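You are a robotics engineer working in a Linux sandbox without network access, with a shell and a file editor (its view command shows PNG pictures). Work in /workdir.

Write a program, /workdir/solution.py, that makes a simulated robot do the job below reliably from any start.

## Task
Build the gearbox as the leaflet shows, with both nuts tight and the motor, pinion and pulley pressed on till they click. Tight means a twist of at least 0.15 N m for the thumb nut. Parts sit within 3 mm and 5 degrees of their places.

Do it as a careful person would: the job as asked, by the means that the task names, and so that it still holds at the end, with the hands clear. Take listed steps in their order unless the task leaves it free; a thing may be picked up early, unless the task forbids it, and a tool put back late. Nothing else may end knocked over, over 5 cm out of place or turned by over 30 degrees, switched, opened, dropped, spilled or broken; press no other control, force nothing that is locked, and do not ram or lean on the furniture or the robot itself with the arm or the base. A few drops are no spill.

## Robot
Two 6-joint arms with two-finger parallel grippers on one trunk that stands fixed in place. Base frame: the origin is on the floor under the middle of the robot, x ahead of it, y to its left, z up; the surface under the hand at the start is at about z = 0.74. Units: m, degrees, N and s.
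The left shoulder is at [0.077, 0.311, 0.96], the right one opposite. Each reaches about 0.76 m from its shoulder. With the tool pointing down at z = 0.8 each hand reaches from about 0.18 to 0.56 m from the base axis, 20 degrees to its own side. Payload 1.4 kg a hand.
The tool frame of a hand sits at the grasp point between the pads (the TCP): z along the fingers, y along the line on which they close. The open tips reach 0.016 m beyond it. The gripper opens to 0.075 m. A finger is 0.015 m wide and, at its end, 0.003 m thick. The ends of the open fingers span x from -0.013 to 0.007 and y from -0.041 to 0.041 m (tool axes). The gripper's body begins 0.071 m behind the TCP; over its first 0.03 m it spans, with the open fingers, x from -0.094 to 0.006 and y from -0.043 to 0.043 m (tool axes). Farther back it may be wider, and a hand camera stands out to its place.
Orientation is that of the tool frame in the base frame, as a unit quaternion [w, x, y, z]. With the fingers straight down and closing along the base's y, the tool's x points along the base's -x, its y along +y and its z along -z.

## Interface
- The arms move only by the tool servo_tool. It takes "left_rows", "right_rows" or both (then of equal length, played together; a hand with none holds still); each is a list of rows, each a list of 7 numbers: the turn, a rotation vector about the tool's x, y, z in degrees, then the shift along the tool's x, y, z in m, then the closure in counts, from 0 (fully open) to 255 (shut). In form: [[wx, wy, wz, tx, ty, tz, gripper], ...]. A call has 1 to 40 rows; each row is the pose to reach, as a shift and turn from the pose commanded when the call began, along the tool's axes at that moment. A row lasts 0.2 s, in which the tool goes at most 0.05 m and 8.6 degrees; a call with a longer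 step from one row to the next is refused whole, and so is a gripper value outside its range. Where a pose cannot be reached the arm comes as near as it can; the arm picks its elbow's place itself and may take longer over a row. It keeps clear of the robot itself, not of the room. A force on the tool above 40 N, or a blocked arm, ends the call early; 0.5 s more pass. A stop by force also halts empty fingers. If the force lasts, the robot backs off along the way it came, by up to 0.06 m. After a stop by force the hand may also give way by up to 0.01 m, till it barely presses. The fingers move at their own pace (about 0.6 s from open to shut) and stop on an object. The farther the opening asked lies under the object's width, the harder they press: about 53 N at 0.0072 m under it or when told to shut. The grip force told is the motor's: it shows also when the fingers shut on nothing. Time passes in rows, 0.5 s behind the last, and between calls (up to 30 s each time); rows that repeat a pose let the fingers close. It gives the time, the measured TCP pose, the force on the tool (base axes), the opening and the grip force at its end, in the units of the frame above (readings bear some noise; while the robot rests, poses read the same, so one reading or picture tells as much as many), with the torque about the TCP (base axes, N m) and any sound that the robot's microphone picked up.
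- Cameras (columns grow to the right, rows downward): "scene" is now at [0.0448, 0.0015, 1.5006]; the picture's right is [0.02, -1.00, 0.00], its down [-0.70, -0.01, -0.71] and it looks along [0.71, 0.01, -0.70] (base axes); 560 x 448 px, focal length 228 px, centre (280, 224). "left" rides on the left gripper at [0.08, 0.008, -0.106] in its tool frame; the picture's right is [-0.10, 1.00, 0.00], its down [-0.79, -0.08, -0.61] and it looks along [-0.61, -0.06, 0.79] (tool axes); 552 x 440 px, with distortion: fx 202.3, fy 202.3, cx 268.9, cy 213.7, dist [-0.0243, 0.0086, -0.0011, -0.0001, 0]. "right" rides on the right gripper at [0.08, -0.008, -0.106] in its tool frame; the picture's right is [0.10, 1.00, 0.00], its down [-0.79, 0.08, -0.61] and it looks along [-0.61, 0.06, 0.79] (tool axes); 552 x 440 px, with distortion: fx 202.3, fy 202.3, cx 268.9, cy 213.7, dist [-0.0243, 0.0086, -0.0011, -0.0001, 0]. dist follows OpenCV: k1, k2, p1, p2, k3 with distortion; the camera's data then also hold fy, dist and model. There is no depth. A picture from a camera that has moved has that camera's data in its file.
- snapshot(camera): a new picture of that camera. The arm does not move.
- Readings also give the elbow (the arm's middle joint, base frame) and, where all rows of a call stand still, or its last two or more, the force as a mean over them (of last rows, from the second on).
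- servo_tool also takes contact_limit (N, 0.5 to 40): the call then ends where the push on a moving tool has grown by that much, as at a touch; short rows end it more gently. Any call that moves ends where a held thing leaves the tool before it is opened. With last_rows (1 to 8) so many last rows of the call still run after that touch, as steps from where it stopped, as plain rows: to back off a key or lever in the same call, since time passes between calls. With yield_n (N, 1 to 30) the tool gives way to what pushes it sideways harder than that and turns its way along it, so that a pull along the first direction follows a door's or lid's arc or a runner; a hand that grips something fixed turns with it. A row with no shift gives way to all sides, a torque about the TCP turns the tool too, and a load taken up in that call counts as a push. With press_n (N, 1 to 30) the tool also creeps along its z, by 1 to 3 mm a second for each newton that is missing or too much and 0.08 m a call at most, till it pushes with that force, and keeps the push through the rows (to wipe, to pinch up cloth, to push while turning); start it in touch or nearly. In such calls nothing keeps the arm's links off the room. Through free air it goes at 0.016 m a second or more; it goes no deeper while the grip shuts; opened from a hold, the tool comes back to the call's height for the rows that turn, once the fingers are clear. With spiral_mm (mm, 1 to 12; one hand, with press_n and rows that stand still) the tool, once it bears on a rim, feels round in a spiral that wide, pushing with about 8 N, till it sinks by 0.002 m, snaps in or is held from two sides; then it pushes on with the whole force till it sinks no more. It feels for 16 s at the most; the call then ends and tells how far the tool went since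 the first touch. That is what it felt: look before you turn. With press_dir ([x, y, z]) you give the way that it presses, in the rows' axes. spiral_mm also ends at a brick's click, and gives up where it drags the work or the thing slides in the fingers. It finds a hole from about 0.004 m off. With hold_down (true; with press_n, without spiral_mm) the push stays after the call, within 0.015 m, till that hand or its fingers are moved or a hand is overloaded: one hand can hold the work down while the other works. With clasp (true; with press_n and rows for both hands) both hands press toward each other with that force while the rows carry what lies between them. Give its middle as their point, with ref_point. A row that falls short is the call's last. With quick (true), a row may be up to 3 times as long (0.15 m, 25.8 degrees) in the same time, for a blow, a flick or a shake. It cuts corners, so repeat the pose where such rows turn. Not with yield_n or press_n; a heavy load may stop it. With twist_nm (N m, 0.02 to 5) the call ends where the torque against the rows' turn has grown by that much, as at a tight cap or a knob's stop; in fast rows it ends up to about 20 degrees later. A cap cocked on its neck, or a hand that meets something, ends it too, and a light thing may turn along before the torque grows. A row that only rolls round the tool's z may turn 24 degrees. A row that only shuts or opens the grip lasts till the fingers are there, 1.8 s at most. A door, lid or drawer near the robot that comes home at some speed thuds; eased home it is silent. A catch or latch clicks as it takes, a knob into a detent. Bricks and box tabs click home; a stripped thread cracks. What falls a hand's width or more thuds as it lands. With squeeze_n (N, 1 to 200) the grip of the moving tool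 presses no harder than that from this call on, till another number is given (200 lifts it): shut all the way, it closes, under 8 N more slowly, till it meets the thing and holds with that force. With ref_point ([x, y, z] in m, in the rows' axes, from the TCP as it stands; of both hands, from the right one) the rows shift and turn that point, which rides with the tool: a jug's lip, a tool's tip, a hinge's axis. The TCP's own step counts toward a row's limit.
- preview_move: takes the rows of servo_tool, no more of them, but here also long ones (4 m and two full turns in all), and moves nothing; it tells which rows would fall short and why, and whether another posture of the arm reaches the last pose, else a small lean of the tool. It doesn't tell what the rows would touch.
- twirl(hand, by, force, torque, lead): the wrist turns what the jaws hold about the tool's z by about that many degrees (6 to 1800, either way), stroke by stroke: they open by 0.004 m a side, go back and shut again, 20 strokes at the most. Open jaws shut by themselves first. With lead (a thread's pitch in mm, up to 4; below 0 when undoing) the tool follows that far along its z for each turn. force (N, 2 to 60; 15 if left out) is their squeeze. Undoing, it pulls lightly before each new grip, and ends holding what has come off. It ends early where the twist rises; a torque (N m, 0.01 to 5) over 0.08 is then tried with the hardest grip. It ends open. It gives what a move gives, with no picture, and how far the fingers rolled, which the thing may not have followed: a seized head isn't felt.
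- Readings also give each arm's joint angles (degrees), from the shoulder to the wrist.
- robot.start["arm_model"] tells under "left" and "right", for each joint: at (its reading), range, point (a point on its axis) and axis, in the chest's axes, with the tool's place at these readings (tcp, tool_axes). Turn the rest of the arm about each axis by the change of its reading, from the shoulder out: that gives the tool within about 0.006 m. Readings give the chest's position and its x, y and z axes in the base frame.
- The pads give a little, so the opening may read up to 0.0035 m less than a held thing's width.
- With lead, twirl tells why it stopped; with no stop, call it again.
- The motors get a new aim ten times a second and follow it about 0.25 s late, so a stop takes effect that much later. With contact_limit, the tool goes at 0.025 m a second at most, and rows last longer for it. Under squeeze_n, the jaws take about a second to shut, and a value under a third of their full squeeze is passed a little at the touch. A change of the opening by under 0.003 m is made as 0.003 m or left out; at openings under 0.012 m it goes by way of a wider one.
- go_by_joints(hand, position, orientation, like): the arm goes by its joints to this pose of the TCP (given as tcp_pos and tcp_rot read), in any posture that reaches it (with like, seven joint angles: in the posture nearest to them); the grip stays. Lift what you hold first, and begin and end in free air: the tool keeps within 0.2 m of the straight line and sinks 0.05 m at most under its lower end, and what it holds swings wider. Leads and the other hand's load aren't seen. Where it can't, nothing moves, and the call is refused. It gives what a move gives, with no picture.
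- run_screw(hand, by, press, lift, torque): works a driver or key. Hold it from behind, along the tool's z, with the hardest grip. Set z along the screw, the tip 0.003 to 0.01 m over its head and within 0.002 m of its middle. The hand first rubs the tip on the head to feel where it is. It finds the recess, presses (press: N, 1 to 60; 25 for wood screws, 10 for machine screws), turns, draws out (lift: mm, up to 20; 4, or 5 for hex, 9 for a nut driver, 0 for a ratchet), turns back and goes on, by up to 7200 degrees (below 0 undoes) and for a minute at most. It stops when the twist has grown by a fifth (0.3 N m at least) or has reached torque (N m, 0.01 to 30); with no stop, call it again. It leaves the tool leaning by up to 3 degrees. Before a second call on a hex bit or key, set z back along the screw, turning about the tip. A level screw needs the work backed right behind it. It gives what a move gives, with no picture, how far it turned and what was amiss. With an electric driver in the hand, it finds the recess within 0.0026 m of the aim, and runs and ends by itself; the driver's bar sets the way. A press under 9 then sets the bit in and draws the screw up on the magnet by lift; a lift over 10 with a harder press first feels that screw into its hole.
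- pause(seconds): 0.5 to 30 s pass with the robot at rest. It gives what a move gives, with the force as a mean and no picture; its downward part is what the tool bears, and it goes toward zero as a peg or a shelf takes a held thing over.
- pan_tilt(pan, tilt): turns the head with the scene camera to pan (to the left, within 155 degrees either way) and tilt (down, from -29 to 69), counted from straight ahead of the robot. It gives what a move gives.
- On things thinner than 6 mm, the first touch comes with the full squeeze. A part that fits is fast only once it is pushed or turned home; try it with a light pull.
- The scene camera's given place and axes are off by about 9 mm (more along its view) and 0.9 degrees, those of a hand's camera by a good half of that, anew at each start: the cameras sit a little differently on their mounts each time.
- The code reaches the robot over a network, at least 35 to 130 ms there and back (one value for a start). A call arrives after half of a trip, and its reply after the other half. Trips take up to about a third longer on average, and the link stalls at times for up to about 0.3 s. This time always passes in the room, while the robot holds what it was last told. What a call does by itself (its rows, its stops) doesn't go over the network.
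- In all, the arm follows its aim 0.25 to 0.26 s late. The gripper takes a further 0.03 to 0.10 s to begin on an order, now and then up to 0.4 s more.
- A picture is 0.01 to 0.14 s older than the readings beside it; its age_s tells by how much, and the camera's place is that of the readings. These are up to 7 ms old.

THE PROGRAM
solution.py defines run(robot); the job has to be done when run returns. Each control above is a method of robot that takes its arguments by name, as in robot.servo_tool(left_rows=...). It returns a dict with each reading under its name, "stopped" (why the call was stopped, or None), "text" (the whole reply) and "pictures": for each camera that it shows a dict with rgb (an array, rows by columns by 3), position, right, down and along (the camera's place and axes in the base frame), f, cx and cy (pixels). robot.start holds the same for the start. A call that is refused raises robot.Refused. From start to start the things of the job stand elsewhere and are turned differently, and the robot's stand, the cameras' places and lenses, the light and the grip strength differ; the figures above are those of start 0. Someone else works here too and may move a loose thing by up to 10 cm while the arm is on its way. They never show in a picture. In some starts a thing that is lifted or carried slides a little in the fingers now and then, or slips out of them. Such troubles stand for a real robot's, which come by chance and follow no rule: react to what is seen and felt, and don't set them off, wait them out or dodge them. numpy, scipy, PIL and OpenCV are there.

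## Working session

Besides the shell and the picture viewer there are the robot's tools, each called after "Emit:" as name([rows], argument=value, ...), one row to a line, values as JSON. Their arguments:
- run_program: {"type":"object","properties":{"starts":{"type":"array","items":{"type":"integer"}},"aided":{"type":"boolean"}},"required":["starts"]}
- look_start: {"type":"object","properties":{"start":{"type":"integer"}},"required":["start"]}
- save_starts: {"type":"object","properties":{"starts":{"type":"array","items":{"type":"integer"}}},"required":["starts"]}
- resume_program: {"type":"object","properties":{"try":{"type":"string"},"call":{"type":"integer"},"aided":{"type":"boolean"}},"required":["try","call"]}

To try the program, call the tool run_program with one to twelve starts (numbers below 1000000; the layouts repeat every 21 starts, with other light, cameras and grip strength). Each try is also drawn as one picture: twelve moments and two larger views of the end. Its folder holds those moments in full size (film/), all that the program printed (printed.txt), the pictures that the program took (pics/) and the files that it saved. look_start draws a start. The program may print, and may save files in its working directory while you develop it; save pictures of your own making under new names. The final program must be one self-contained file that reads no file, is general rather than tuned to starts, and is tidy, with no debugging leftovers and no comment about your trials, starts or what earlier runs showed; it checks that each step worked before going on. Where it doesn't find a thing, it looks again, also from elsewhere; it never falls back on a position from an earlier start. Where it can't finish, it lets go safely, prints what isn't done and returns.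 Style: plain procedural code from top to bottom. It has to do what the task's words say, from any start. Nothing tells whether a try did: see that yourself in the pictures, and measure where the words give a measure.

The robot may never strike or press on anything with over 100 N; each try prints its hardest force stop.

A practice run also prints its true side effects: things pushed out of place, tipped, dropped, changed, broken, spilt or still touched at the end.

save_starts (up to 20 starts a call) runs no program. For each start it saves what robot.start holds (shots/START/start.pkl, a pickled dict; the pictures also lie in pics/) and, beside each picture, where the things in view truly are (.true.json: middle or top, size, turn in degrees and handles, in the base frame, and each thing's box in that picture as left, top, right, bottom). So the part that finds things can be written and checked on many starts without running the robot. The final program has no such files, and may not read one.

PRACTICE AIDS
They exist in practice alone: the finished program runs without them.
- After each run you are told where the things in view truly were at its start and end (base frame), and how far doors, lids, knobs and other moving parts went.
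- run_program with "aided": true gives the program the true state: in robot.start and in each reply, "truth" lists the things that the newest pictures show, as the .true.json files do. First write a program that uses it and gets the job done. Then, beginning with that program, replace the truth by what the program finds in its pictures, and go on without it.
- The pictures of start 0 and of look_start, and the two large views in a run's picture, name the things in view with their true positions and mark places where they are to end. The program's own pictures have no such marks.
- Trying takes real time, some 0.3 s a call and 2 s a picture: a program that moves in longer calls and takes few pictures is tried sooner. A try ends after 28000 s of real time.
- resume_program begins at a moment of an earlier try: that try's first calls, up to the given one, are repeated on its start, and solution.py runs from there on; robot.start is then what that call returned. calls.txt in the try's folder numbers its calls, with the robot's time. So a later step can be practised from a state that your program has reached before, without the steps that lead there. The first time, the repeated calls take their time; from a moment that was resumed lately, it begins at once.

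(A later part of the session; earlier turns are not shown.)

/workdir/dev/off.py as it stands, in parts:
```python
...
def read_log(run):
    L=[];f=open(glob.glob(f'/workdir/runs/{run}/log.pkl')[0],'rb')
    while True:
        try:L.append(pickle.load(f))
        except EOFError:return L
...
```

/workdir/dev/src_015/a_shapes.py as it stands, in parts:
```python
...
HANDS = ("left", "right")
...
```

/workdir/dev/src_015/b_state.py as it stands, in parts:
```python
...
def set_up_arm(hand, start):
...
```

Emit:
run_program(starts=[35,48,21,23,25,26,28,29,30,32,33,34], aided=true)

```text
start 35: the program ran to its end; ended at 1699 s after 791 calls; force stops 0; side effects: none; picture: runs/015_start35/film.png
truly, at the start (base frame, m): white double gear middle [0.547, 0.27, 0.772], turned -90.0 degrees; yellow double gear middle [0.629, 0.27, 0.772], turned -90.0 degrees; blue double gear middle [0.465, 0.27, 0.772], turned -90.0 degrees; red output gear middle [0.465, -0.22, 0.79], turned -90.0 degrees; long spacer middle [0.575, 0.19, 0.774], turned -90.0 degrees; short spacer middle [0.635, 0.19, 0.77], turned -90.0 degrees; pillar sleeve middle [0.575, -0.145, 0.785], turned -90.0 degrees; pillar sleeve middle [0.635, -0.145, 0.785], turned -90.0 degrees; bridge bar middle [0.65, 0.027, 0.777], turned -90.0 degrees; gearbox motor middle [0.455, 0.19, 0.782], turned -90.0 degrees; pinion gear middle [0.515, 0.19, 0.778], turned -90.0 degrees; thumb nut middle [0.455, -0.145, 0.772], turned -90.0 degrees; thumb nut middle [0.515, -0.145, 0.772], turned -90.0 degrees; output pulley middle [0.56, -0.22, 0.771], turned -90.0 degrees
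truly, at the end (base frame, m): white double gear middle [0.545, 0.066, 0.799], turned -141.0 degrees; yellow double gear middle [0.545, 0.039, 0.791], turned -141.0 degrees; blue double gear middle [0.545, 0.012, 0.783], turned -100.0 degrees; red output gear middle [0.545, -0.018, 0.802], turned -84.0 degrees; long spacer middle [0.546, 0.066, 0.782], turned -36.0 degrees; short spacer middle [0.545, 0.039, 0.778], turned -89.0 degrees; pillar sleeve middle [0.546, 0.12, 0.793], turned -96.0 degrees; pillar sleeve middle [0.544, -0.065, 0.793], turned -80.0 degrees; bridge bar middle [0.545, 0.028, 0.815], turned -90.0 degrees; gearbox motor middle [0.545, 0.09, 0.79], turned -91.0 degrees; thumb nut middle [0.544, -0.065, 0.825], turned -127.0 degrees; thumb nut middle [0.546, 0.12, 0.825], turned -98.0 degrees; output pulley middle [0.545, -0.018, 0.825], turned -60.0 degrees; gearbox plate middle [0.545, 0.027, 0.797], turned -90.0 degrees; gearbox board middle [0.55, 0.025, 0.759], turned -90.0 degrees
At the bridge: the bridge has slipped out.
At the bridge: the fingers missed the bridge.
At the bridge: the fingers missed the bridge.
At the bridge: the fingers missed the bridge.
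At the bridge: the fingers missed the bridge.
At the bridge: the bridge is not where it was.
At the bridge: the bridge has slipped out.
At the bridge: the bridge is not where it was.
The gearbox is built.

start 48: the program ran to its end; ended at 1145 s after 625 calls; force stops 0; side effects: none; picture: runs/015_start48/film.png
truly, at the start (base frame, m): white double gear middle [0.547, 0.27, 0.772], turned -90.0 degrees; yellow double gear middle [0.629, 0.27, 0.772], turned -90.0 degrees; blue double gear middle [0.465, 0.27, 0.772], turned -90.0 degrees; red output gear middle [0.465, -0.22, 0.79], turned -90.0 degrees; long spacer middle [0.575, 0.19, 0.774], turned -90.0 degrees; short spacer middle [0.635, 0.19, 0.77], turned -90.0 degrees; pillar sleeve middle [0.575, -0.145, 0.785], turned -90.0 degrees; pillar sleeve middle [0.635, -0.145, 0.785], turned -90.0 degrees; bridge bar middle [0.65, 0.027, 0.777], turned -90.0 degrees; gearbox motor middle [0.455, 0.19, 0.782], turned -90.0 degrees; pinion gear middle [0.515, 0.19, 0.778], turned -90.0 degrees; thumb nut middle [0.455, -0.145, 0.772], turned -90.0 degrees; thumb nut middle [0.515, -0.145, 0.772], turned -90.0 degrees; output pulley middle [0.56, -0.22, 0.771], turned -90.0 degrees
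truly, at the end (base frame, m): white double gear middle [0.545, 0.066, 0.799], turned -140.0 degrees; yellow double gear middle [0.545, 0.04, 0.791], turned -140.0 degrees; blue double gear middle [0.545, 0.011, 0.783], turned -101.0 degrees; red output gear middle [0.545, -0.018, 0.802], turned -90.0 degrees; long spacer middle [0.545, 0.066, 0.782], turned -38.0 degrees; short spacer middle [0.545, 0.04, 0.778], turned -89.0 degrees; pillar sleeve middle [0.545, 0.12, 0.793], turned -95.0 degrees; pillar sleeve middle [0.544, -0.065, 0.793], turned -91.0 degrees; bridge bar middle [0.544, 0.027, 0.815], turned -90.0 degrees; gearbox motor middle [0.545, 0.09, 0.79], turned -90.0 degrees; pinion gear middle [0.545, 0.09, 0.805], turned -99.0 degrees; thumb nut middle [0.544, -0.065, 0.825], turned -129.0 degrees; thumb nut middle [0.545, 0.12, 0.825], turned -105.0 degrees; output pulley middle [0.545, -0.018, 0.825], turned -71.0 degrees; gearbox plate middle [0.545, 0.027, 0.797], turned -90.0 degrees; gearbox board middle [0.55, 0.025, 0.759], turned -90.0 degrees
The gearbox is built.

start 21: the program ran to its end; ended at 1408 s after 739 calls; force stops 0; side effects: none; picture: runs/015_start21/film.png
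truly, at the start (base frame, m): white double gear middle [0.547, 0.27, 0.772], turned -90.0 degrees; yellow double gear middle [0.629, 0.27, 0.772], turned -90.0 degrees; blue double gear middle [0.465, 0.27, 0.772], turned -90.0 degrees; red output gear middle [0.465, -0.22, 0.79], turned -90.0 degrees; long spacer middle [0.575, 0.19, 0.774], turned -90.0 degrees; short spacer middle [0.635, 0.19, 0.77], turned -90.0 degrees; pillar sleeve middle [0.575, -0.145, 0.785], turned -90.0 degrees; pillar sleeve middle [0.635, -0.145, 0.785], turned -90.0 degrees; bridge bar middle [0.65, 0.028, 0.777], turned -90.0 degrees; gearbox motor middle [0.455, 0.19, 0.782], turned -90.0 degrees; pinion gear middle [0.515, 0.19, 0.778], turned -90.0 degrees; thumb nut middle [0.455, -0.145, 0.772], turned -90.0 degrees; thumb nut middle [0.515, -0.145, 0.772], turned -90.0 degrees; output pulley middle [0.56, -0.22, 0.771], turned -90.0 degrees
truly, at the end (base frame, m): white double gear middle [0.545, 0.066, 0.799], turned -139.0 degrees; yellow double gear middle [0.545, 0.04, 0.791], turned -141.0 degrees; blue double gear middle [0.545, 0.012, 0.783], turned -102.0 degrees; red output gear middle [0.545, -0.018, 0.802], turned -91.0 degrees; long spacer middle [0.545, 0.066, 0.782], turned -150.0 degrees; short spacer middle [0.545, 0.04, 0.778], turned -89.0 degrees; pillar sleeve middle [0.545, 0.12, 0.793], turned -98.0 degrees; pillar sleeve middle [0.544, -0.065, 0.793], turned -81.0 degrees; bridge bar middle [0.545, 0.027, 0.815], turned -90.0 degrees; gearbox motor middle [0.545, 0.09, 0.79], turned -90.0 degrees; pinion gear middle [0.545, 0.09, 0.805], turned -100.0 degrees; thumb nut middle [0.545, 0.12, 0.825], turned -95.0 degrees; thumb nut middle [0.544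, -0.065, 0.825], turned -124.0 degrees; output pulley middle [0.545, -0.018, 0.825], turned -60.0 degrees; gearbox plate middle [0.545, 0.027, 0.797], turned -90.0 degrees; gearbox board middle [0.55, 0.025, 0.759], turned -90.0 degrees
At the bridge: the pictures do not match the bench.
At the bridge: the pictures do not match the bench.
At the bridge: the pictures do not match the bench.
At the bridge: the pictures do not match the bench.
At the bridge: the pictures do not match the bench.
At the bridge: the pictures do not match the bench.
At the bridge: the pictures do not match the bench.
At the bridge: the bridge is not where it was.
The gearbox is built.

start 23: the program ran to its end; ended at 1155 s after 616 calls; force stops 0; side effects: none; picture: runs/015_start23/film.png
truly, at the start (base frame, m): white double gear middle [0.547, 0.27, 0.772], turned -90.0 degrees; yellow double gear middle [0.629, 0.27, 0.772], turned -90.0 degrees; blue double gear middle [0.465, 0.27, 0.772], turned -90.0 degrees; red output gear middle [0.465, -0.22, 0.79], turned -90.0 degrees; long spacer middle [0.575, 0.19, 0.774], turned -90.0 degrees; pillar sleeve middle [0.575, -0.145, 0.785], turned -90.0 degrees; pillar sleeve middle [0.635, -0.145, 0.785], turned -90.0 degrees; bridge bar middle [0.65, 0.027, 0.777], turned -90.0 degrees; gearbox motor middle [0.455, 0.19, 0.782], turned -90.0 degrees; pinion gear middle [0.515, 0.19, 0.778], turned -90.0 degrees; thumb nut middle [0.455, -0.145, 0.772], turned -90.0 degrees; thumb nut middle [0.515, -0.145, 0.772], turned -90.0 degrees; output pulley middle [0.56, -0.22, 0.771], turned -90.0 degrees; gearbox plate middle [0.545, 0.028, 0.797], turned -90.0 degrees; gearbox board middle [0.55, 0.025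, 0.759], turned -90.0 degrees
truly, at the end (base frame, m): white double gear middle [0.545, 0.066, 0.799], turned -141.0 degrees; yellow double gear middle [0.545, 0.04, 0.791], turned -140.0 degrees; blue double gear middle [0.545, 0.012, 0.783], turned -101.0 degrees; red output gear middle [0.545, -0.018, 0.802], turned -90.0 degrees; long spacer middle [0.545, 0.066, 0.782], turned -40.0 degrees; short spacer middle [0.545, 0.04, 0.778], turned -87.0 degrees; pillar sleeve middle [0.546, 0.119, 0.793], turned -101.0 degrees; pillar sleeve middle [0.544, -0.065, 0.793], turned -80.0 degrees; bridge bar middle [0.545, 0.028, 0.815], turned -90.0 degrees; gearbox motor middle [0.545, 0.09, 0.79], turned -90.0 degrees; pinion gear middle [0.545, 0.09, 0.805], turned -100.0 degrees; thumb nut middle [0.544, -0.065, 0.825], turned -129.0 degrees; thumb nut middle [0.546, 0.12, 0.825], turned -111.0 degrees; output pulley middle [0.545, -0.018, 0.825], turned -61.0 degrees; gearbox plate middle [0.545, 0.027, 0.797], turned -90.0 degrees; gearbox board middle [0.55, 0.025, 0.759], turned -90.0 degrees
The gearbox is built.

start 25: the program ran to its end; ended at 1160 s after 600 calls; force stops 0; side effects: none; picture: runs/015_start25/film.png
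truly, at the start (base frame, m): white double gear middle [0.547, 0.27, 0.772], turned -90.0 degrees; yellow double gear middle [0.629, 0.27, 0.772], turned -90.0 degrees; blue double gear middle [0.465, 0.27, 0.772], turned -90.0 degrees; red output gear middle [0.465, -0.22, 0.79], turned -90.0 degrees; long spacer middle [0.575, 0.19, 0.774], turned -90.0 degrees; short spacer middle [0.635, 0.19, 0.77], turned -90.0 degrees; pillar sleeve middle [0.575, -0.145, 0.785], turned -90.0 degrees; pillar sleeve middle [0.635, -0.145, 0.785], turned -90.0 degrees; bridge bar middle [0.65, 0.028, 0.777], turned -90.0 degrees; gearbox motor middle [0.455, 0.19, 0.782], turned -90.0 degrees; pinion gear middle [0.515, 0.19, 0.778], turned -90.0 degrees; thumb nut middle [0.455, -0.145, 0.772], turned -90.0 degrees; thumb nut middle [0.515, -0.145, 0.772], turned -90.0 degrees; output pulley middle [0.56, -0.22, 0.771], turned -90.0 degrees
truly, at the end (base frame, m): white double gear middle [0.545, 0.066, 0.799], turned -141.0 degrees; yellow double gear middle [0.545, 0.04, 0.791], turned -140.0 degrees; blue double gear middle [0.545, 0.012, 0.783], turned -101.0 degrees; red output gear middle [0.545, -0.018, 0.802], turned -90.0 degrees; long spacer middle [0.545, 0.066, 0.782], turned -151.0 degrees; short spacer middle [0.545, 0.04, 0.778], turned -90.0 degrees; pillar sleeve middle [0.545, 0.12, 0.793], turned -96.0 degrees; pillar sleeve middle [0.544, -0.065, 0.793], turned -81.0 degrees; bridge bar middle [0.544, 0.027, 0.815], turned -90.0 degrees; gearbox motor middle [0.545, 0.09, 0.79], turned -90.0 degrees; pinion gear middle [0.545, 0.09, 0.805], turned -90.0 degrees; thumb nut middle [0.544, -0.065, 0.825], turned -128.0 degrees; thumb nut middle [0.546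, 0.12, 0.825], turned -98.0 degrees; output pulley middle [0.545, -0.018, 0.825], turned -70.0 degrees; gearbox plate middle [0.545, 0.027, 0.797], turned -90.0 degrees; gearbox board middle [0.55, 0.025, 0.759], turned -90.0 degrees
The gearbox is built.

start 26: the program ran to its end; ended at 1044 s after 451 calls; force stops 0; side effects: none; picture: runs/015_start26/film.png
truly, at the start (base frame, m): white double gear middle [0.547, 0.27, 0.772], turned -90.0 degrees; yellow double gear middle [0.629, 0.27, 0.772], turned -90.0 degrees; blue double gear middle [0.465, 0.27, 0.772], turned -90.0 degrees; red output gear middle [0.465, -0.22, 0.79], turned -90.0 degrees; long spacer middle [0.575, 0.19, 0.774], turned -90.0 degrees; short spacer middle [0.635, 0.19, 0.77], turned -90.0 degrees; pillar sleeve middle [0.575, -0.145, 0.785], turned -90.0 degrees; pillar sleeve middle [0.635, -0.145, 0.785], turned -90.0 degrees; bridge bar middle [0.65, 0.027, 0.777], turned -90.0 degrees; gearbox motor middle [0.455, 0.19, 0.782], turned -90.0 degrees; pinion gear middle [0.515, 0.19, 0.778], turned -90.0 degrees; thumb nut middle [0.455, -0.145, 0.772], turned -90.0 degrees; thumb nut middle [0.515, -0.145, 0.772], turned -90.0 degrees; output pulley middle [0.56, -0.22, 0.771], turned -90.0 degrees
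truly, at the end (base frame, m): white double gear middle [0.547, 0.27, 0.772], turned -90.0 degrees; yellow double gear middle [0.544, 0.04, 0.791], turned -140.0 degrees; blue double gear middle [0.544, 0.013, 0.783], turned -101.0 degrees; red output gear middle [0.544, -0.017, 0.802], turned -90.0 degrees; long spacer middle [0.544, 0.067, 0.782], turned -60.0 degrees; short spacer middle [0.544, 0.041, 0.778], turned -89.0 degrees; pillar sleeve middle [0.575, -0.145, 0.785], turned -90.0 degrees; pillar sleeve middle [0.635, -0.145, 0.785], turned -90.0 degrees; bridge bar middle [0.65, 0.028, 0.777], turned -90.0 degrees; gearbox motor middle [0.544, 0.091, 0.79], turned -90.0 degrees; pinion gear middle [0.544, 0.091, 0.805], turned -88.0 degrees; thumb nut middle [0.455, -0.145, 0.772], turned -90.0 degrees; thumb nut middle [0.515, -0.145, 0.772], turned -90.0 degrees; output pulley middle [0.56, -0.22, 0.771], turned -90.0 degrees; gearbox plate middle [0.544, 0.028, 0.797], turned -90.0 degrees; gearbox board middle [0.55, 0.025, 0.759], turned -90.0 degrees
At the white gear: the white gear is not where it was.
At the white gear: the white gear is not where it was.
At the white gear: the white gear is not where it was.
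At the white gear: the white gear is not where it was.
At the white gear: the white gear is not where it was.
At the white gear: the white gear is not where it was.
At the white gear: the white gear is not where it was.
At the white gear: the white gear is not where it was.
At the white gear: the white gear is not where it was.
At the white gear: the white gear is not where it was.
At the white gear: the white gear is not where it was.
At the white gear: the white gear is not where it was.
Not done: white gear, first sleeve, second sleeve, bridge, first nut, second nut, pulley.

start 28: the program ran to its end; ended at 1131 s after 587 calls; force stops 0; side effects: none; picture: runs/015_start28/film.png
truly, at the start (base frame, m): white double gear middle [0.547, 0.27, 0.772], turned -90.0 degrees; yellow double gear middle [0.629, 0.27, 0.772], turned -90.0 degrees; blue double gear middle [0.465, 0.27, 0.772], turned -90.0 degrees; red output gear middle [0.465, -0.22, 0.79], turned -90.0 degrees; long spacer middle [0.575, 0.19, 0.774], turned -90.0 degrees; short spacer middle [0.635, 0.19, 0.77], turned -90.0 degrees; pillar sleeve middle [0.575, -0.145, 0.785], turned -90.0 degrees; pillar sleeve middle [0.635, -0.145, 0.785], turned -90.0 degrees; bridge bar middle [0.65, 0.028, 0.777], turned -90.0 degrees; gearbox motor middle [0.455, 0.19, 0.782], turned -90.0 degrees; pinion gear middle [0.515, 0.19, 0.778], turned -90.0 degrees; thumb nut middle [0.455, -0.145, 0.772], turned -90.0 degrees; thumb nut middle [0.515, -0.145, 0.772], turned -90.0 degrees; output pulley middle [0.56, -0.22, 0.771], turned -90.0 degrees
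truly, at the end (base frame, m): white double gear middle [0.545, 0.066, 0.799], turned -150.0 degrees; yellow double gear middle [0.545, 0.04, 0.791], turned -150.0 degrees; blue double gear middle [0.545, 0.012, 0.783], turned -101.0 degrees; red output gear middle [0.544, -0.018, 0.802], turned -88.0 degrees; long spacer middle [0.545, 0.066, 0.782], turned -147.0 degrees; short spacer middle [0.545, 0.04, 0.778], turned -88.0 degrees; pillar sleeve middle [0.546, 0.12, 0.793], turned -85.0 degrees; pillar sleeve middle [0.544, -0.065, 0.793], turned -82.0 degrees; bridge bar middle [0.545, 0.028, 0.815], turned -91.0 degrees; gearbox motor middle [0.545, 0.09, 0.79], turned -90.0 degrees; pinion gear middle [0.545, 0.09, 0.805], turned -98.0 degrees; thumb nut middle [0.544, -0.065, 0.825], turned -129.0 degrees; thumb nut middle [0.545, 0.12, 0.825], turned -96.0 degrees; output pulley middle [0.544, -0.018, 0.825], turned -70.0 degrees; gearbox plate middle [0.545, 0.027, 0.797], turned -90.0 degrees; gearbox board middle [0.55, 0.025, 0.759], turned -90.0 degrees
The gearbox is built.

start 29: the program ran to its end; ended at 1164 s after 611 calls; force stops 0; side effects: none; picture: runs/015_start29/film.png
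truly, at the start (base frame, m): white double gear middle [0.547, 0.27, 0.772], turned -90.0 degrees; yellow double gear middle [0.629, 0.27, 0.772], turned -90.0 degrees; blue double gear middle [0.465, 0.27, 0.772], turned -90.0 degrees; red output gear middle [0.465, -0.22, 0.79], turned -90.0 degrees; long spacer middle [0.575, 0.19, 0.774], turned -90.0 degrees; short spacer middle [0.635, 0.19, 0.77], turned -90.0 degrees; pillar sleeve middle [0.575, -0.145, 0.785], turned -90.0 degrees; pillar sleeve middle [0.635, -0.145, 0.785], turned -90.0 degrees; bridge bar middle [0.65, 0.028, 0.777], turned -90.0 degrees; gearbox motor middle [0.455, 0.19, 0.782], turned -90.0 degrees; pinion gear middle [0.515, 0.19, 0.778], turned -90.0 degrees; thumb nut middle [0.455, -0.145, 0.772], turned -90.0 degrees; thumb nut middle [0.515, -0.145, 0.772], turned -90.0 degrees; output pulley middle [0.56, -0.22, 0.771], turned -90.0 degrees
truly, at the end (base frame, m): white double gear middle [0.545, 0.066, 0.799], turned -140.0 degrees; yellow double gear middle [0.545, 0.041, 0.791], turned -141.0 degrees; blue double gear middle [0.545, 0.012, 0.783], turned -101.0 degrees; red output gear middle [0.545, -0.017, 0.802], turned -91.0 degrees; long spacer middle [0.545, 0.067, 0.782], turned -149.0 degrees; short spacer middle [0.545, 0.041, 0.778], turned -89.0 degrees; pillar sleeve middle [0.546, 0.12, 0.793], turned -94.0 degrees; pillar sleeve middle [0.544, -0.064, 0.793], turned -90.0 degrees; bridge bar middle [0.544, 0.028, 0.815], turned -90.0 degrees; gearbox motor middle [0.545, 0.09, 0.79], turned -91.0 degrees; pinion gear middle [0.545, 0.09, 0.805], turned -99.0 degrees; thumb nut middle [0.544, -0.065, 0.825], turned -129.0 degrees; thumb nut middle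 [0.545, 0.12, 0.825], turned -116.0 degrees; output pulley middle [0.545, -0.017, 0.825], turned -61.0 degrees; gearbox plate middle [0.545, 0.028, 0.797], turned -90.0 degrees; gearbox board middle [0.55, 0.025, 0.759], turned -90.0 degrees
The gearbox is built.

start 30: the program ran to its end; ended at 1116 s after 603 calls; force stops 0; side effects: none; picture: runs/015_start30/film.png
truly, at the start (base frame, m): white double gear middle [0.547, 0.27, 0.772], turned -90.0 degrees; yellow double gear middle [0.629, 0.27, 0.772], turned -90.0 degrees; blue double gear middle [0.465, 0.27, 0.772], turned -90.0 degrees; red output gear middle [0.465, -0.22, 0.79], turned -90.0 degrees; long spacer middle [0.575, 0.19, 0.774], turned -90.0 degrees; short spacer middle [0.635, 0.19, 0.77], turned -90.0 degrees; pillar sleeve middle [0.575, -0.145, 0.785], turned -90.0 degrees; pillar sleeve middle [0.635, -0.145, 0.785], turned -90.0 degrees; bridge bar middle [0.65, 0.028, 0.777], turned -90.0 degrees; gearbox motor middle [0.455, 0.19, 0.782], turned -90.0 degrees; pinion gear middle [0.515, 0.19, 0.778], turned -90.0 degrees; thumb nut middle [0.455, -0.145, 0.772], turned -90.0 degrees; thumb nut middle [0.515, -0.145, 0.772], turned -90.0 degrees; output pulley middle [0.56, -0.22, 0.771], turned -90.0 degrees
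truly, at the end (base frame, m): white double gear middle [0.545, 0.066, 0.799], turned -151.0 degrees; yellow double gear middle [0.545, 0.04, 0.791], turned -141.0 degrees; blue double gear middle [0.545, 0.012, 0.783], turned -101.0 degrees; red output gear middle [0.545, -0.018, 0.802], turned -89.0 degrees; long spacer middle [0.545, 0.066, 0.782], turned -149.0 degrees; short spacer middle [0.545, 0.04, 0.778], turned -87.0 degrees; pillar sleeve middle [0.545, 0.12, 0.793], turned -97.0 degrees; pillar sleeve middle [0.544, -0.065, 0.793], turned -81.0 degrees; bridge bar middle [0.544, 0.027, 0.815], turned -90.0 degrees; gearbox motor middle [0.545, 0.09, 0.79], turned -91.0 degrees; pinion gear middle [0.545, 0.09, 0.805], turned -99.0 degrees; thumb nut middle [0.544, -0.065, 0.825], turned -130.0 degrees; thumb nut middle [0.545, 0.12, 0.825], turned -115.0 degrees; output pulley middle [0.545, -0.018, 0.825], turned -70.0 degrees; gearbox plate middle [0.545, 0.027, 0.797], turned -90.0 degrees; gearbox board middle [0.55, 0.025, 0.759], turned -90.0 degrees
The gearbox is built.

start 32: the program ran to its end; ended at 1306 s after 671 calls; force stops 0; side effects: none; picture: runs/015_start32/film.png
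truly, at the start (base frame, m): white double gear middle [0.547, 0.27, 0.772], turned -90.0 degrees; yellow double gear middle [0.629, 0.27, 0.772], turned -90.0 degrees; blue double gear middle [0.465, 0.27, 0.772], turned -90.0 degrees; red output gear middle [0.465, -0.22, 0.79], turned -90.0 degrees; long spacer middle [0.575, 0.19, 0.774], turned -90.0 degrees; short spacer middle [0.635, 0.19, 0.77], turned -90.0 degrees; pillar sleeve middle [0.575, -0.145, 0.785], turned -90.0 degrees; pillar sleeve middle [0.635, -0.145, 0.785], turned -90.0 degrees; bridge bar middle [0.65, 0.027, 0.777], turned -90.0 degrees; gearbox motor middle [0.455, 0.19, 0.782], turned -90.0 degrees; pinion gear middle [0.515, 0.19, 0.778], turned -90.0 degrees; thumb nut middle [0.455, -0.145, 0.772], turned -90.0 degrees; thumb nut middle [0.515, -0.145, 0.772], turned -90.0 degrees; output pulley middle [0.56, -0.22, 0.771], turned -90.0 degrees
truly, at the end (base frame, m): white double gear middle [0.545, 0.066, 0.799], turned -141.0 degrees; yellow double gear middle [0.545, 0.04, 0.791], turned -141.0 degrees; blue double gear middle [0.545, 0.012, 0.783], turned -101.0 degrees; red output gear middle [0.545, -0.018, 0.802], turned -89.0 degrees; long spacer middle [0.545, 0.066, 0.782], turned -146.0 degrees; short spacer middle [0.545, 0.04, 0.778], turned -86.0 degrees; pillar sleeve middle [0.546, 0.119, 0.793], turned -95.0 degrees; pillar sleeve middle [0.544, -0.066, 0.793], turned -81.0 degrees; bridge bar middle [0.545, 0.027, 0.815], turned -91.0 degrees; gearbox motor middle [0.545, 0.09, 0.79], turned -91.0 degrees; pinion gear middle [0.545, 0.09, 0.805], turned -100.0 degrees; thumb nut middle [0.545, -0.065, 0.825], turned -132.0 degrees; thumb nut middle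 [0.546, 0.12, 0.825], turned -105.0 degrees; output pulley middle [0.545, -0.018, 0.825], turned -60.0 degrees; gearbox plate middle [0.545, 0.027, 0.797], turned -90.0 degrees; gearbox board middle [0.55, 0.025, 0.759], turned -90.0 degrees
The gearbox is built.

start 33: the program ran to its end; ended at 1127 s after 595 calls; force stops 0; side effects: none; picture: runs/015_start33/film.png
truly, at the start (base frame, m): white double gear middle [0.547, 0.27, 0.772], turned -90.0 degrees; yellow double gear middle [0.629, 0.27, 0.772], turned -90.0 degrees; blue double gear middle [0.465, 0.27, 0.772], turned -90.0 degrees; red output gear middle [0.465, -0.22, 0.79], turned -90.0 degrees; pillar sleeve middle [0.575, -0.145, 0.785], turned -90.0 degrees; pillar sleeve middle [0.635, -0.145, 0.785], turned -90.0 degrees; bridge bar middle [0.65, 0.028, 0.777], turned -90.0 degrees; gearbox motor middle [0.455, 0.19, 0.782], turned -90.0 degrees; pinion gear middle [0.515, 0.19, 0.778], turned -90.0 degrees; thumb nut middle [0.455, -0.145, 0.772], turned -90.0 degrees; thumb nut middle [0.515, -0.145, 0.772], turned -90.0 degrees; output pulley middle [0.56, -0.22, 0.771], turned -90.0 degrees; gearbox plate middle [0.545, 0.028, 0.797], turned -90.0 degrees; gearbox board middle [0.55, 0.025, 0.759], turned -90.0 degrees
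truly, at the end (base frame, m): white double gear middle [0.545, 0.066, 0.799], turned -141.0 degrees; yellow double gear middle [0.545, 0.04, 0.791], turned -140.0 degrees; blue double gear middle [0.545, 0.012, 0.783], turned -101.0 degrees; red output gear middle [0.544, -0.018, 0.802], turned -100.0 degrees; long spacer middle [0.545, 0.066, 0.782], turned -149.0 degrees; short spacer middle [0.545, 0.04, 0.778], turned -89.0 degrees; pillar sleeve middle [0.545, 0.12, 0.793], turned -97.0 degrees; pillar sleeve middle [0.544, -0.065, 0.793], turned -91.0 degrees; bridge bar middle [0.544, 0.027, 0.815], turned -90.0 degrees; gearbox motor middle [0.545, 0.09, 0.79], turned -90.0 degrees; pinion gear middle [0.545, 0.09, 0.805], turned -100.0 degrees; thumb nut middle [0.544, -0.065, 0.825], turned -129.0 degrees; thumb nut middle [0.545, 0.12, 0.825], turned -100.0 degrees; output pulley middle [0.544, -0.018, 0.825], turned -70.0 degrees; gearbox plate middle [0.545, 0.027, 0.797], turned -90.0 degrees; gearbox board middle [0.55, 0.025, 0.759], turned -90.0 degrees
The gearbox is built.

start 34: the program ran to its end; ended at 1446 s after 701 calls; force stops 0; side effects: none; picture: runs/015_start34/film.png
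truly, at the start (base frame, m): white double gear middle [0.547, 0.27, 0.772], turned -90.0 degrees; yellow double gear middle [0.629, 0.27, 0.772], turned -90.0 degrees; blue double gear middle [0.465, 0.27, 0.772], turned -90.0 degrees; red output gear middle [0.465, -0.22, 0.79], turned -90.0 degrees; long spacer middle [0.575, 0.19, 0.774], turned -90.0 degrees; short spacer middle [0.635, 0.19, 0.77], turned -90.0 degrees; pillar sleeve middle [0.575, -0.145, 0.785], turned -90.0 degrees; pillar sleeve middle [0.635, -0.145, 0.785], turned -90.0 degrees; bridge bar middle [0.65, 0.028, 0.777], turned -90.0 degrees; gearbox motor middle [0.455, 0.19, 0.782], turned -90.0 degrees; pinion gear middle [0.515, 0.19, 0.778], turned -90.0 degrees; thumb nut middle [0.455, -0.145, 0.772], turned -90.0 degrees; thumb nut middle [0.515, -0.145, 0.772], turned -90.0 degrees; output pulley middle [0.56, -0.22, 0.771], turned -90.0 degrees
truly, at the end (base frame, m): white double gear middle [0.568, 0.053, 0.801], turned -152.0 degrees; yellow double gear middle [0.565, 0.026, 0.794], turned -150.0 degrees; blue double gear middle [0.563, -0.002, 0.787], turned -101.0 degrees; red output gear middle [0.561, -0.031, 0.807], turned -80.0 degrees; long spacer middle [0.568, 0.052, 0.785], turned -151.0 degrees; short spacer middle [0.566, 0.026, 0.782], turned -95.0 degrees; pillar sleeve middle [0.572, 0.106, 0.793], turned -102.0 degrees; pillar sleeve middle [0.557, -0.078, 0.799], turned -85.0 degrees; bridge bar middle [0.564, 0.015, 0.819], turned -95.0 degrees; gearbox motor middle [0.57, 0.076, 0.792], turned -95.0 degrees; pinion gear middle [0.57, 0.077, 0.806], turned -104.0 degrees; thumb nut middle [0.557, -0.077, 0.831], turned -132.0 degrees; thumb nut middle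 [0.572, 0.107, 0.825], turned -106.0 degrees; output pulley middle [0.561, -0.03, 0.83], turned -60.0 degrees; gearbox plate middle [0.565, 0.014, 0.8], turned -95.0 degrees; gearbox board middle [0.55, 0.025, 0.759], turned -90.0 degrees
At the white gear: the white gear is not where it was.
At the pulley: the right hand is held up.
At the pulley: the pictures do not match the bench.
At the pulley: the right hand is held up.
At the pulley: the pictures do not match the bench.
At the pulley: the right hand is held up.
At the pulley: the pictures do not match the bench.
At the pulley: the right hand is held up.
At the pulley: the pictures do not match the bench.
At the pulley: the right hand is held up.
At the pulley: the pictures do not match the bench.
At the pulley: the right hand is held up.
Not done: pulley.
```

```bash
cd /workdir && grep -n "seek white" runs/015_start26/dev.txt | head -2 | cut -c1-200; awk '/===== white gear/{f=1} f{print; n++} n>24{exit}' runs/015_start26/dev.txt | cut -c1-220; echo; awk '/===== white gear/{f=1} f{print; n++} n>18{exit}' runs/015_start34/dev.txt | cut -c1-220
```

```text
9:[15 23 85]    seek white gear [('0.60', 0, [-3.0, 246.0, 7.0])]
232:[228 424 2026]    seek white gear [('0.47', 0, [-2.0, 246.0, 7.0]), ('0.39', 38, [0.0, 246.0, 10.0]), ('0.34', 90, [-6.0, 244.0, 18.0]), ('0.34', 90, [-9.0, 236.0, 18.0]), ('0.47', 180, [-3.0, 246
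[210 389 1935] ===== white gear left tilt 48 -20.000000000000004 -70 True
[211 396 1948]    watch (array([-94.79, -67.48,  57.29]), np.float64(-35.0))
[214 398 1957]       fit left 0.02 0.61 2.5 []
[214 398 1957]    look failed left 0.02
[216 400 1962]    refit ('left',) white gear 0.50 119 [  0.53 118.  ] [1.3  0.82 0.  ]
[218 403 1970]       fit left 0.02 0.61 1.3 []
[218 403 1970]    look failed left 0.02
[220 405 1975]       fit left 0.02 0.61 1.3 []
[220 405 1975]       fit left 0.5 0.64 1.2 []
[220 405 1976]       fit left 0.5 0.65 1.2 []
[220 405 1976]       fit left 0.5 0.65 1.2 []
[220 405 1976]       fit left 0.5 0.61 0.9 []
[220 405 1977]       fit left 0.5 0.64 1.2 []
[220 405 1977]       unseen left [('white gear', 0.28, 131.0), ('bridge', 0.29, 85.0)]
[220 405 1977]    refit ('left',) white gear 0.28 131 [  0.23 131.  ] [-0.02  7.09  0.  ]
[220 405 1977] FAILURE the white gear is not where it was 
[226 420 2012]       unseen left [('motor', 0.12, 16.0)]
[228 424 2026]    seek white gear [('0.47', 0, [-2.0, 246.0, 7.0]), ('0.39', 38, [0.0, 246.0, 10.0]), ('0.34', 90, [-6.0, 244.0, 18.0]), ('0.34', 90, [-9.0, 236.0, 18.0]), ('0.47', 180, [-3.0, 246.0, 16.0])]
[234 445 2072]    seek white gear [('0.59', 0, [-2.0, 246.0, 7.0]), ('0.41', 38, [-2.0, 244.0, 10.0]), ('0.22', 90, [-6.0, 247.0, 18.0]), ('0.20', 90, [-10.0, 253.0, 18.0]), ('0.58', 180, [-3.0, 246.0, 16.0])]
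[234 445 2072]    try white gear 0.59 0.71 tip 0 yaw -0 [ -3.51 245.4    7.  ] err [-0.51  0.4  -0.  ] tilt 0 yaw -90.0
[234 445 2073]    try white gear 0.58 0.56 tip 180 yaw -180 [ -3.58 245.5   16.19] err [-0.58  0.5   9.19] tilt 0 yaw -90.0
[234 445 2073] inspect white gear 7 True [ -3.51 245.4    7.  ] tip 0 yaw -0 err [-0.51  0.4  -0.  ] tilt 0 yaw -90.0
[234 445 2075]    plan value 23.0
[234 445 2075] ===== white gear left tilt 48 -20.000000000000004 -70 True
[235 455 2092]    watch (array([-94.8 , -67.47,  57.26]), np.float64(-35.0))

[200 378 1868] ===== white gear left tilt 36 -19.999999999999996 -70 True
[201 385 1882]    watch (array([-142.36,  -69.57,   54.91]), np.float64(-35.0))
[206 391 1900]    refit ('left',) white gear 0.42 127 [  0.45 124.  ] [ 0.46 -1.55  0.  ]
[206 391 1900] FAILURE the white gear is not where it was 
[214 408 1943]    seek white gear [('0.49', 0, [-1.0, 246.0, 7.0]), ('0.43', 38, [-1.0, 246.0, 10.0]), ('0.36', 90, [-9.0, 237.0, 18.0]), ('0.37', 90, [-4.0, 244.0, 18.0]), ('0.49', 180, [-2.0, 245.0, 16.0])]
[218 423 1976]       fit left 0.02 0.54 1.6 []
[218 423 1976]    look failed left 0.02
[220 425 1981]       fit left 0.02 0.57 1.4 []
[220 425 1981]       fit left 0.5 0.68 0.9 []
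[222 430 1996]    seek white gear [('0.59', 0, [-2.0, 246.0, 7.0]), ('0.44', 38, [-2.0, 246.0, 10.0]), ('0.22', 90, [-11.0, 242.0, 18.0]), ('0.24', 90, [-3.0, 245.0, 18.0]), ('0.59', 180, [-2.0, 246.0, 16.0])]
[222 430 1997]    try white gear 0.59 0.64 tip 0 yaw -0 [ -2.88 246.02   7.  ] err [ 0.12  1.02 -0.  ] tilt 0 yaw -90.0
[222 430 1998]    try white gear 0.59 0.55 tip 179 yaw 177 [ -3.2  246.15  17.13] err [-0.2   1.15 10.13] tilt 0 yaw -90.0
[222 430 1999]    try white gear 0.44 0.25 tip 38 yaw -114 [ -1.85 247.36   9.75] err [1.15 2.36 2.75] tilt 0 yaw -90.0
[222 430 1999] inspect white gear 7 True [ -2.88 246.02   7.  ] tip 0 yaw -0 err [ 0.12  1.02 -0.  ] tilt 0 yaw -90.0
[222 430 2001]    plan value 24.7
[222 430 2001] ===== white gear left tilt 36 -19.999999999999996 -70 True
[223 441 2023]    watch (array([-142.37,  -69.58,   54.89]), np.float64(-35.0))
[228 448 2043]    refit ('left',) white gear 0.47 127 [  0.55 124.  ] [ 1.57 -0.21  0.  ]
[228 448 2043]    settle [-0.64 -1.42 -1.06] [-0.19  0.16 -0.2 ]
```

```bash
cd /workdir && awk '/LEFT second nut/{f=1} f{print; n++} n>42{exit}' runs/015_start34/dev.txt | cut -c1-240
```

```text
[581 1174 6259] LEFT second nut 1 [-0.01 -0.13 -0.26] [ 0.44 -0.05] fast True err [ 0.52 -0.07 -0.26] tilt 0 yaw -128.0
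[581 1174 6262]    plan value 19.9
[581 1174 6262] ===== pulley right tilt 31 29.999999999999996 50 True
[582 1181 6275]    watch (array([-121.82,   89.21,   77.65]), np.float64(25.0))
[587 1189 6292]    refit ('right',) pulley 0.63 107 [  0.63 107.  ] [ 0.51 -0.1   0.  ]
[587 1189 6292]    settle [1.47 0.64 1.02] [ 0.06 -0.1  -0.09]
[587 1189 6292] pick [   9.89 -245.24   -0.  ] off [-1.44 -0.62 -1.01]
[588 1191 6304] gap 34.7 57.3
[590 1197 6334]    watch (array([-121.82,   89.21,   77.65]), np.float64(25.0))
[592 1197 6340]    held [[0.93, 89.0], [0.71, 42.0]] [ 1.56 -2.62 14.57] tilt [-0.    0.02] yaw 49.6 in hand [ 4.46  0.03 18.56] 31.0 err [0.04 0.45 0.57] tilt 0 yaw -70.0
[592 1197 6340]    settle [-1.56  2.62 -2.57] [0.02 0.   0.37]
[593 1200 6349]    settle [0.97 2.2  4.28] [ 0.35 -0.34  0.15]
[594 1201 6354]    settle [ 0.4  -0.74  0.85] [ 0.04 -0.08 -0.02]
[595 1203 6363]    down [-0.52  1.38  7.06] F [-0.5, -0.2, 1.8] M [0.0, 0.02, 0.01] lead [ 0.25  0.92  0.31 -0.52  0.23  0.31] gap 34.7 56.7
[596 1206 6405]    wiggle [-0.13 -1.62  1.36] F [1.1, 0.3, 1.2] M [0.06, -0.03, -0.01] lead [0.09 1.18 0.11 2.22 0.1  0.18] gap 34.7 56.8
[597 1207 6418]    seat [ 0.1  -1.3   1.07] F [2.1, -0.1, 4.9] M [0.02, 0.04, 0.05] lead [0.07 1.36 0.61 1.1  0.03 0.15] gap 34.7 57.0
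[599 1212 6477]    press 9 [-0.88 -1.83 -0.95] F [1.4, 0.8, 10.1] M [0.05, 0.01, 0.02] lead [0.09 3.59 1.82 4.12 0.62 0.13] gap 34.7 57.2
[600 1214 6488]    press 14 [-2.24 -2.08 -2.38] F [3.0, 1.1, 14.1] M [0.04, -0.02, -0.01] lead [0.03 5.55 2.72 6.62 0.99 0.1 ] gap 34.7 56.7
[601 1215 6501]    press 19 [-3.61 -2.2  -4.  ] F [-1.2, -1.0, 17.9] M [0.12, -0.04, 0.02] lead [0.15 7.36 3.41 7.64 1.09 0.17] gap 34.7 56.9
[602 1216 6514]    press 24 [-5.35 -2.06 -7.04] F [0.0, -1.6, 23.3] M [0.01, -0.11, 0.0] lead [0.32 8.81 4.26 7.66 0.95 0.08] gap 34.7 56.8
[603 1216 6529] HEARD snap
[603 1217 6529]    press 31 [ -7.43  -2.74 -14.38] F [0.4, -1.3, 28.3] M [0.05, -0.05, 0.02] lead [ 0.69 10.7   4.89  8.01  0.73  0.17] gap 34.7 57.4
[604 1219 6558]    watch (array([-121.82,   89.21,   77.65]), np.float64(25.0))
[606 1223 6602]       fit left 0.02 0.55 1.0 []
[606 1223 6602]    look failed left 0.02
[608 1225 6621]       fit left 0.02 0.52 0.9 []
[608 1225 6621]       fit left 0.5 0.21 3.9 []
[608 1225 6622]       fit left 0.5 0.22 4.4 []
[608 1225 6622]       fit left 0.5 0.22 4.6 []
[608 1225 6623]       fit left 0.5 0.19 4.4 []
[608 1225 6623]       fit left 0.5 0.22 4.3 []
[608 1225 6623]       unseen left [('motor', 0.15, 26.0), ('pinion', 0.16, 19.0), ('long spacer', 0.0, 28.0), ('short spacer', 0.0, 23.0), ('red gear', 0.1, 100.0), ('blue gear', 0.14, 65.0), ('yellow gear', 0.14, 62.0), ('white gear', 0.17
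[609 1225 6650]       fit right 0.02 0.37 2.9 []
[609 1225 6650]    look failed right 0.02
[611 1230 6663]       fit right 0.02 0.34 3.0 []
[611 1230 6664]       fit right 0.5 0.18 4.8 []
[611 1230 6664]       fit right 0.5 0.19 5.1 []
[611 1230 6665]       fit right 0.5 0.18 4.3 []
[611 1230 6665]       fit right 0.5 0.21 6.3 []
[611 1230 6666]       fit right 0.5 0.19 4.5 []
[611 1230 6666]    look failed right 0.5
[613 1234 6712]       fit right 1 0.17 3.2 []
[613 1234 6713]       fit right 1 0.17 3.2 []
```

```bash
cd /workdir/dev && python3 - <<'E'
import os;os.environ['SRC']='a-i'
from off import *
L=read_log('015_start34')
for h in HANDS:set_up_arm(h,L[0][2])
for i in range(595,609):
    n,k,r,_=L[i]
    if n=='snapshot':continue
    print(i,n,[x for x in k if 'rows' in x],len(k.get('right_rows',[])),r['clock'],(np.array(r['right_tcp_pos'])*1000).round(1),r['right_joint angles'],r['right_ft_force'],[(t['name'][:9],(np.array(t['centre'])*1000).round().tolist(),t['tilt']) for t in r.get('truth',[]) if t['name'] in('output pulley','gearbox plate')])
E
cd ..; for d in runs/01[345]_*; do awk '/===== pulley/{f=1} f&&/ press /{l=$0} f&&/ held /&&l{print "'$(basename $d)'", substr(l,1,125), "|", substr($0,index($0,"]]")+2,24), substr($0,index($0,"err"),40); exit}' $d/dev.txt; done | sed 's/\[[0-9]* [0-9]* [0-9]*\]//; s/M \[.*|/|/'
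```

```text
595 servo_tool ['right_rows'] 13 1206.2 [539.1 -19.2 839. ] [28.8, 52.1, 0.0, 63.8, 34.9, 80.3, -16.7] [1.1, 0.3, 1.2] [('output pu', [544.0, -18.0, 826.0], 0), ('gearbox p', [545.0, 27.0, 797.0], 0)]
596 servo_tool ['right_rows'] 2 1207.2 [539.3 -18.9 838.7] [28.8, 52.1, 0.0, 64.0, 34.7, 80.3, -16.6] [2.1, -0.1, 4.9] [('output pu', [544.0, -18.0, 826.0], 0), ('gearbox p', [545.0, 27.0, 797.0], 0)]
597 servo_tool ['left_rows'] 0 1211.4 [539.3 -18.9 838.8] [28.8, 52.1, 0.0, 64.0, 34.7, 80.2, -16.6] [3.3, 0.2, 3.7] [('output pu', [544.0, -18.0, 826.0], 0), ('gearbox p', [545.0, 27.0, 797.0], 0)]
598 servo_tool ['right_rows'] 2 1212.4 [538.4 -19.4 836.7] [28.8, 52.2, 0.0, 64.2, 34.6, 80.4, -16.6] [1.4, 0.8, 10.1] [('output pu', [544.0, -18.0, 826.0], 0), ('gearbox p', [545.0, 27.0, 797.0], 0)]
599 servo_tool ['right_rows'] 2 1213.5 [537.1 -19.6 835.3] [28.8, 52.2, 0.0, 64.5, 34.6, 80.4, -16.6] [3.0, 1.1, 14.1] [('output pu', [544.0, -18.0, 826.0], 0), ('gearbox p', [545.0, 27.0, 797.0], 0)]
600 servo_tool ['right_rows'] 2 1214.6 [535.8 -19.7 833.7] [29.0, 52.2, 0.0, 64.7, 34.6, 80.5, -16.6] [-1.2, -1.0, 17.9] [('output pu', [544.0, -18.0, 826.0], 0), ('gearbox p', [545.0, 27.0, 797.0], 0)]
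601 servo_tool ['right_rows'] 2 1215.7 [534.2 -19.5 830.7] [29.0, 52.4, 0.0, 64.8, 34.7, 80.4, -16.6] [0.0, -1.6, 23.3] [('output pu', [545.0, -18.0, 826.0], 0), ('gearbox p', [545.0, 27.0, 797.0], 0)]
602 servo_tool ['right_rows'] 3 1216.9 [532.3 -20.1 823.4] [29.1, 53.2, 0.0, 64.9, 34.4, 80.3, -16.7] [0.4, -1.3, 28.3] [('output pu', [545.0, -18.0, 825.0], 0), ('gearbox p', [545.0, 27.0, 797.0], 0)]
603 servo_tool ['right_rows'] 5 1219.1 [556.7 -14.6 926.7] [28.3, 39.8, 0.0, 71.2, 25.8, 80.1, -16.6] [4.7, 2.2, -4.8] [('output pu', [562.0, -11.0, 912.0], 8), ('gearbox p', [563.0, 27.0, 861.0], 10)]
604 servo_tool ['left_rows'] 0 1223.3 [556.7 -14.8 926.7] [28.2, 39.8, 0.0, 71.2, 25.8, 80.1, -16.6] [5.0, 2.1, -5.2] [('output pu', [562.0, -11.0, 912.0], 8), ('gearbox p', [563.0, 26.0, 859.0], 11)]
606 pause [] 0 1225.0 [556.7 -14.9 926.8] [28.2, 39.8, 0.0, 71.2, 25.8, 80.1, -16.6] [4.0, 2.3, -4.1] [('output pu', [562.0, -12.0, 912.0], 8), ('gearbox p', [563.0, 26.0, 858.0], 11)]
013_start12     press 31 [-0.38 -0.62  0.09] F [2.7, 0.7, 4.7] | 609 1161 6494]    held 1 err [-0.16  0.24  0.19] tilt 0 yaw -60.0
013_start13     press 31 [-0.88 -0.44 -0.67] F [0.3, -1.1, 3.1] | 613 1167 6731]    held 1 err [-0.47  0.11  0.15] tilt 0 yaw -71.0
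013_start14     press 19 [-3.27 -1.51 -4.56] F [1.9, -0.5, 18.9] | 736 1584 8237]    held 1 err [-0.25  0.27  0.21] tilt 0 yaw -70.0
013_start15     press 19 [-3.22 -2.4  -6.99] F [-3.7, -2.1, 16.6] | 596 1129 6280]    held 1 err [-0.43 -0.01  0.52] tilt 0 yaw -60.0
013_start16     press 19 [-4.15 -0.64 -4.84] F [0.0, -0.6, 17.9] | 554 1109 5958]    held 1 err [-0.47 -0.12  0.65] tilt 0 yaw -61.0
014_start17     press 31 [ -6.33  -4.07 -13.95] F [-0.5, 0.0, 27.4] |  [-0.56 -0.04  3.05] til err [ 0.01 -0.21  0.05] tilt 0 yaw -90.0
014_start22     press 24 [-4.12 -1.94 -4.77] F [-4.4, -4.1, 23.3] |  [-0.12 -0.36  0.39] til err [0.39 0.03 0.39] tilt 0 yaw -60.0
014_start24     press 31 [ -7.03   0.34 -14.66] F [-1.9, -3.6, 25.8] |  [-0.04 -0.22  1.18] til err [0.45 0.12 0.18] tilt 0 yaw -60.0
014_start27     press 38 [-0.81 -0.83 -1.11] F [-0.4, -0.7, 9.5] |  [ 0.24 -0.04  1.22] til err [-0.37  0.41  0.22] tilt 0 yaw -70.0
014_start31     press 31 [-0.52  2.34 -0.43] F [2.2, 0.5, 4.3] |  [0.55 0.19 0.14] tilt [ err [0.12 0.47 0.14] tilt 0 yaw -60.0
015_start21     press 14 [-2.29 -2.18 -5.52] F [-1.0, 0.0, 10.7] |  [-0.18 -0.11  0.32] til err [0.26 0.15 0.32] tilt 1 yaw -60.0
015_start23     press 19 [-3.28 -3.89 -5.88] F [0.2, 0.0, 16.7] |  [-0.05  0.09  0.33] til err [-0.43  0.34  0.33] tilt 0 yaw -61.0
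015_start25     press 24 [-3.74 -1.66 -6.69] F [-2.4, -2.3, 21.8] |  [0.19 0.   0.42] tilt [ err [-0.45  0.38  0.42] tilt 1 yaw -70.0
015_start28     press 24 [-3.84 -1.71 -3.28] F [-5.9, -5.4, 22.8] |  [-0.09 -0.23  0.17] til err [0.5  0.21 0.17] tilt 0 yaw -70.0
015_start29     press 31 [ -6.87  -1.66 -13.91] F [-0.4, -3.0, 27.4] |  [-0.47 -0.08  0.33] til err [-0.06  0.06  0.33] tilt 1 yaw -61.0
015_start30     press 24 [-4.31 -2.4  -5.56] F [-2.8, -2.6, 22.0] |  [-0.3  -0.21  0.18] til err [ 0.19 -0.11  0.18] tilt 0 yaw -70.0
015_start32     press 31 [ -7.21  -2.09 -13.76] F [1.2, -2.8, 26.3] |  [ 0.45 -0.04  0.33] til err [-0.01  0.07  0.33] tilt 0 yaw -60.0
015_start33     press 19 [-2.28 -2.83 -3.29] F [-1.5, -3.0, 18.4] |  [-0.19 -0.43  0.21] til err [ 0.31 -0.22  0.21] tilt 0 yaw -70.0
015_start34     press 31 [ -7.43  -2.74 -14.38] F [0.4, -1.3, 28.3] |  [20.95  4.14 90.57] til err [ 2.18 -1.46  2.4 ] tilt 9 yaw -71.0
015_start35     press 19 [-3.36 -2.25 -4.34] F [-2.8, -1.9, 16.9] |  [-0.05 -0.25  0.21] til err [-0.61  0.24  0.21] tilt 0 yaw -60.0
015_start48     press 31 [ -7.8   -0.51 -14.42] F [-0.6, -2.5, 25.9] |  [-0.04 -0.3   2.26] til err [-0.42  0.02  0.26] tilt 0 yaw -71.0
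```

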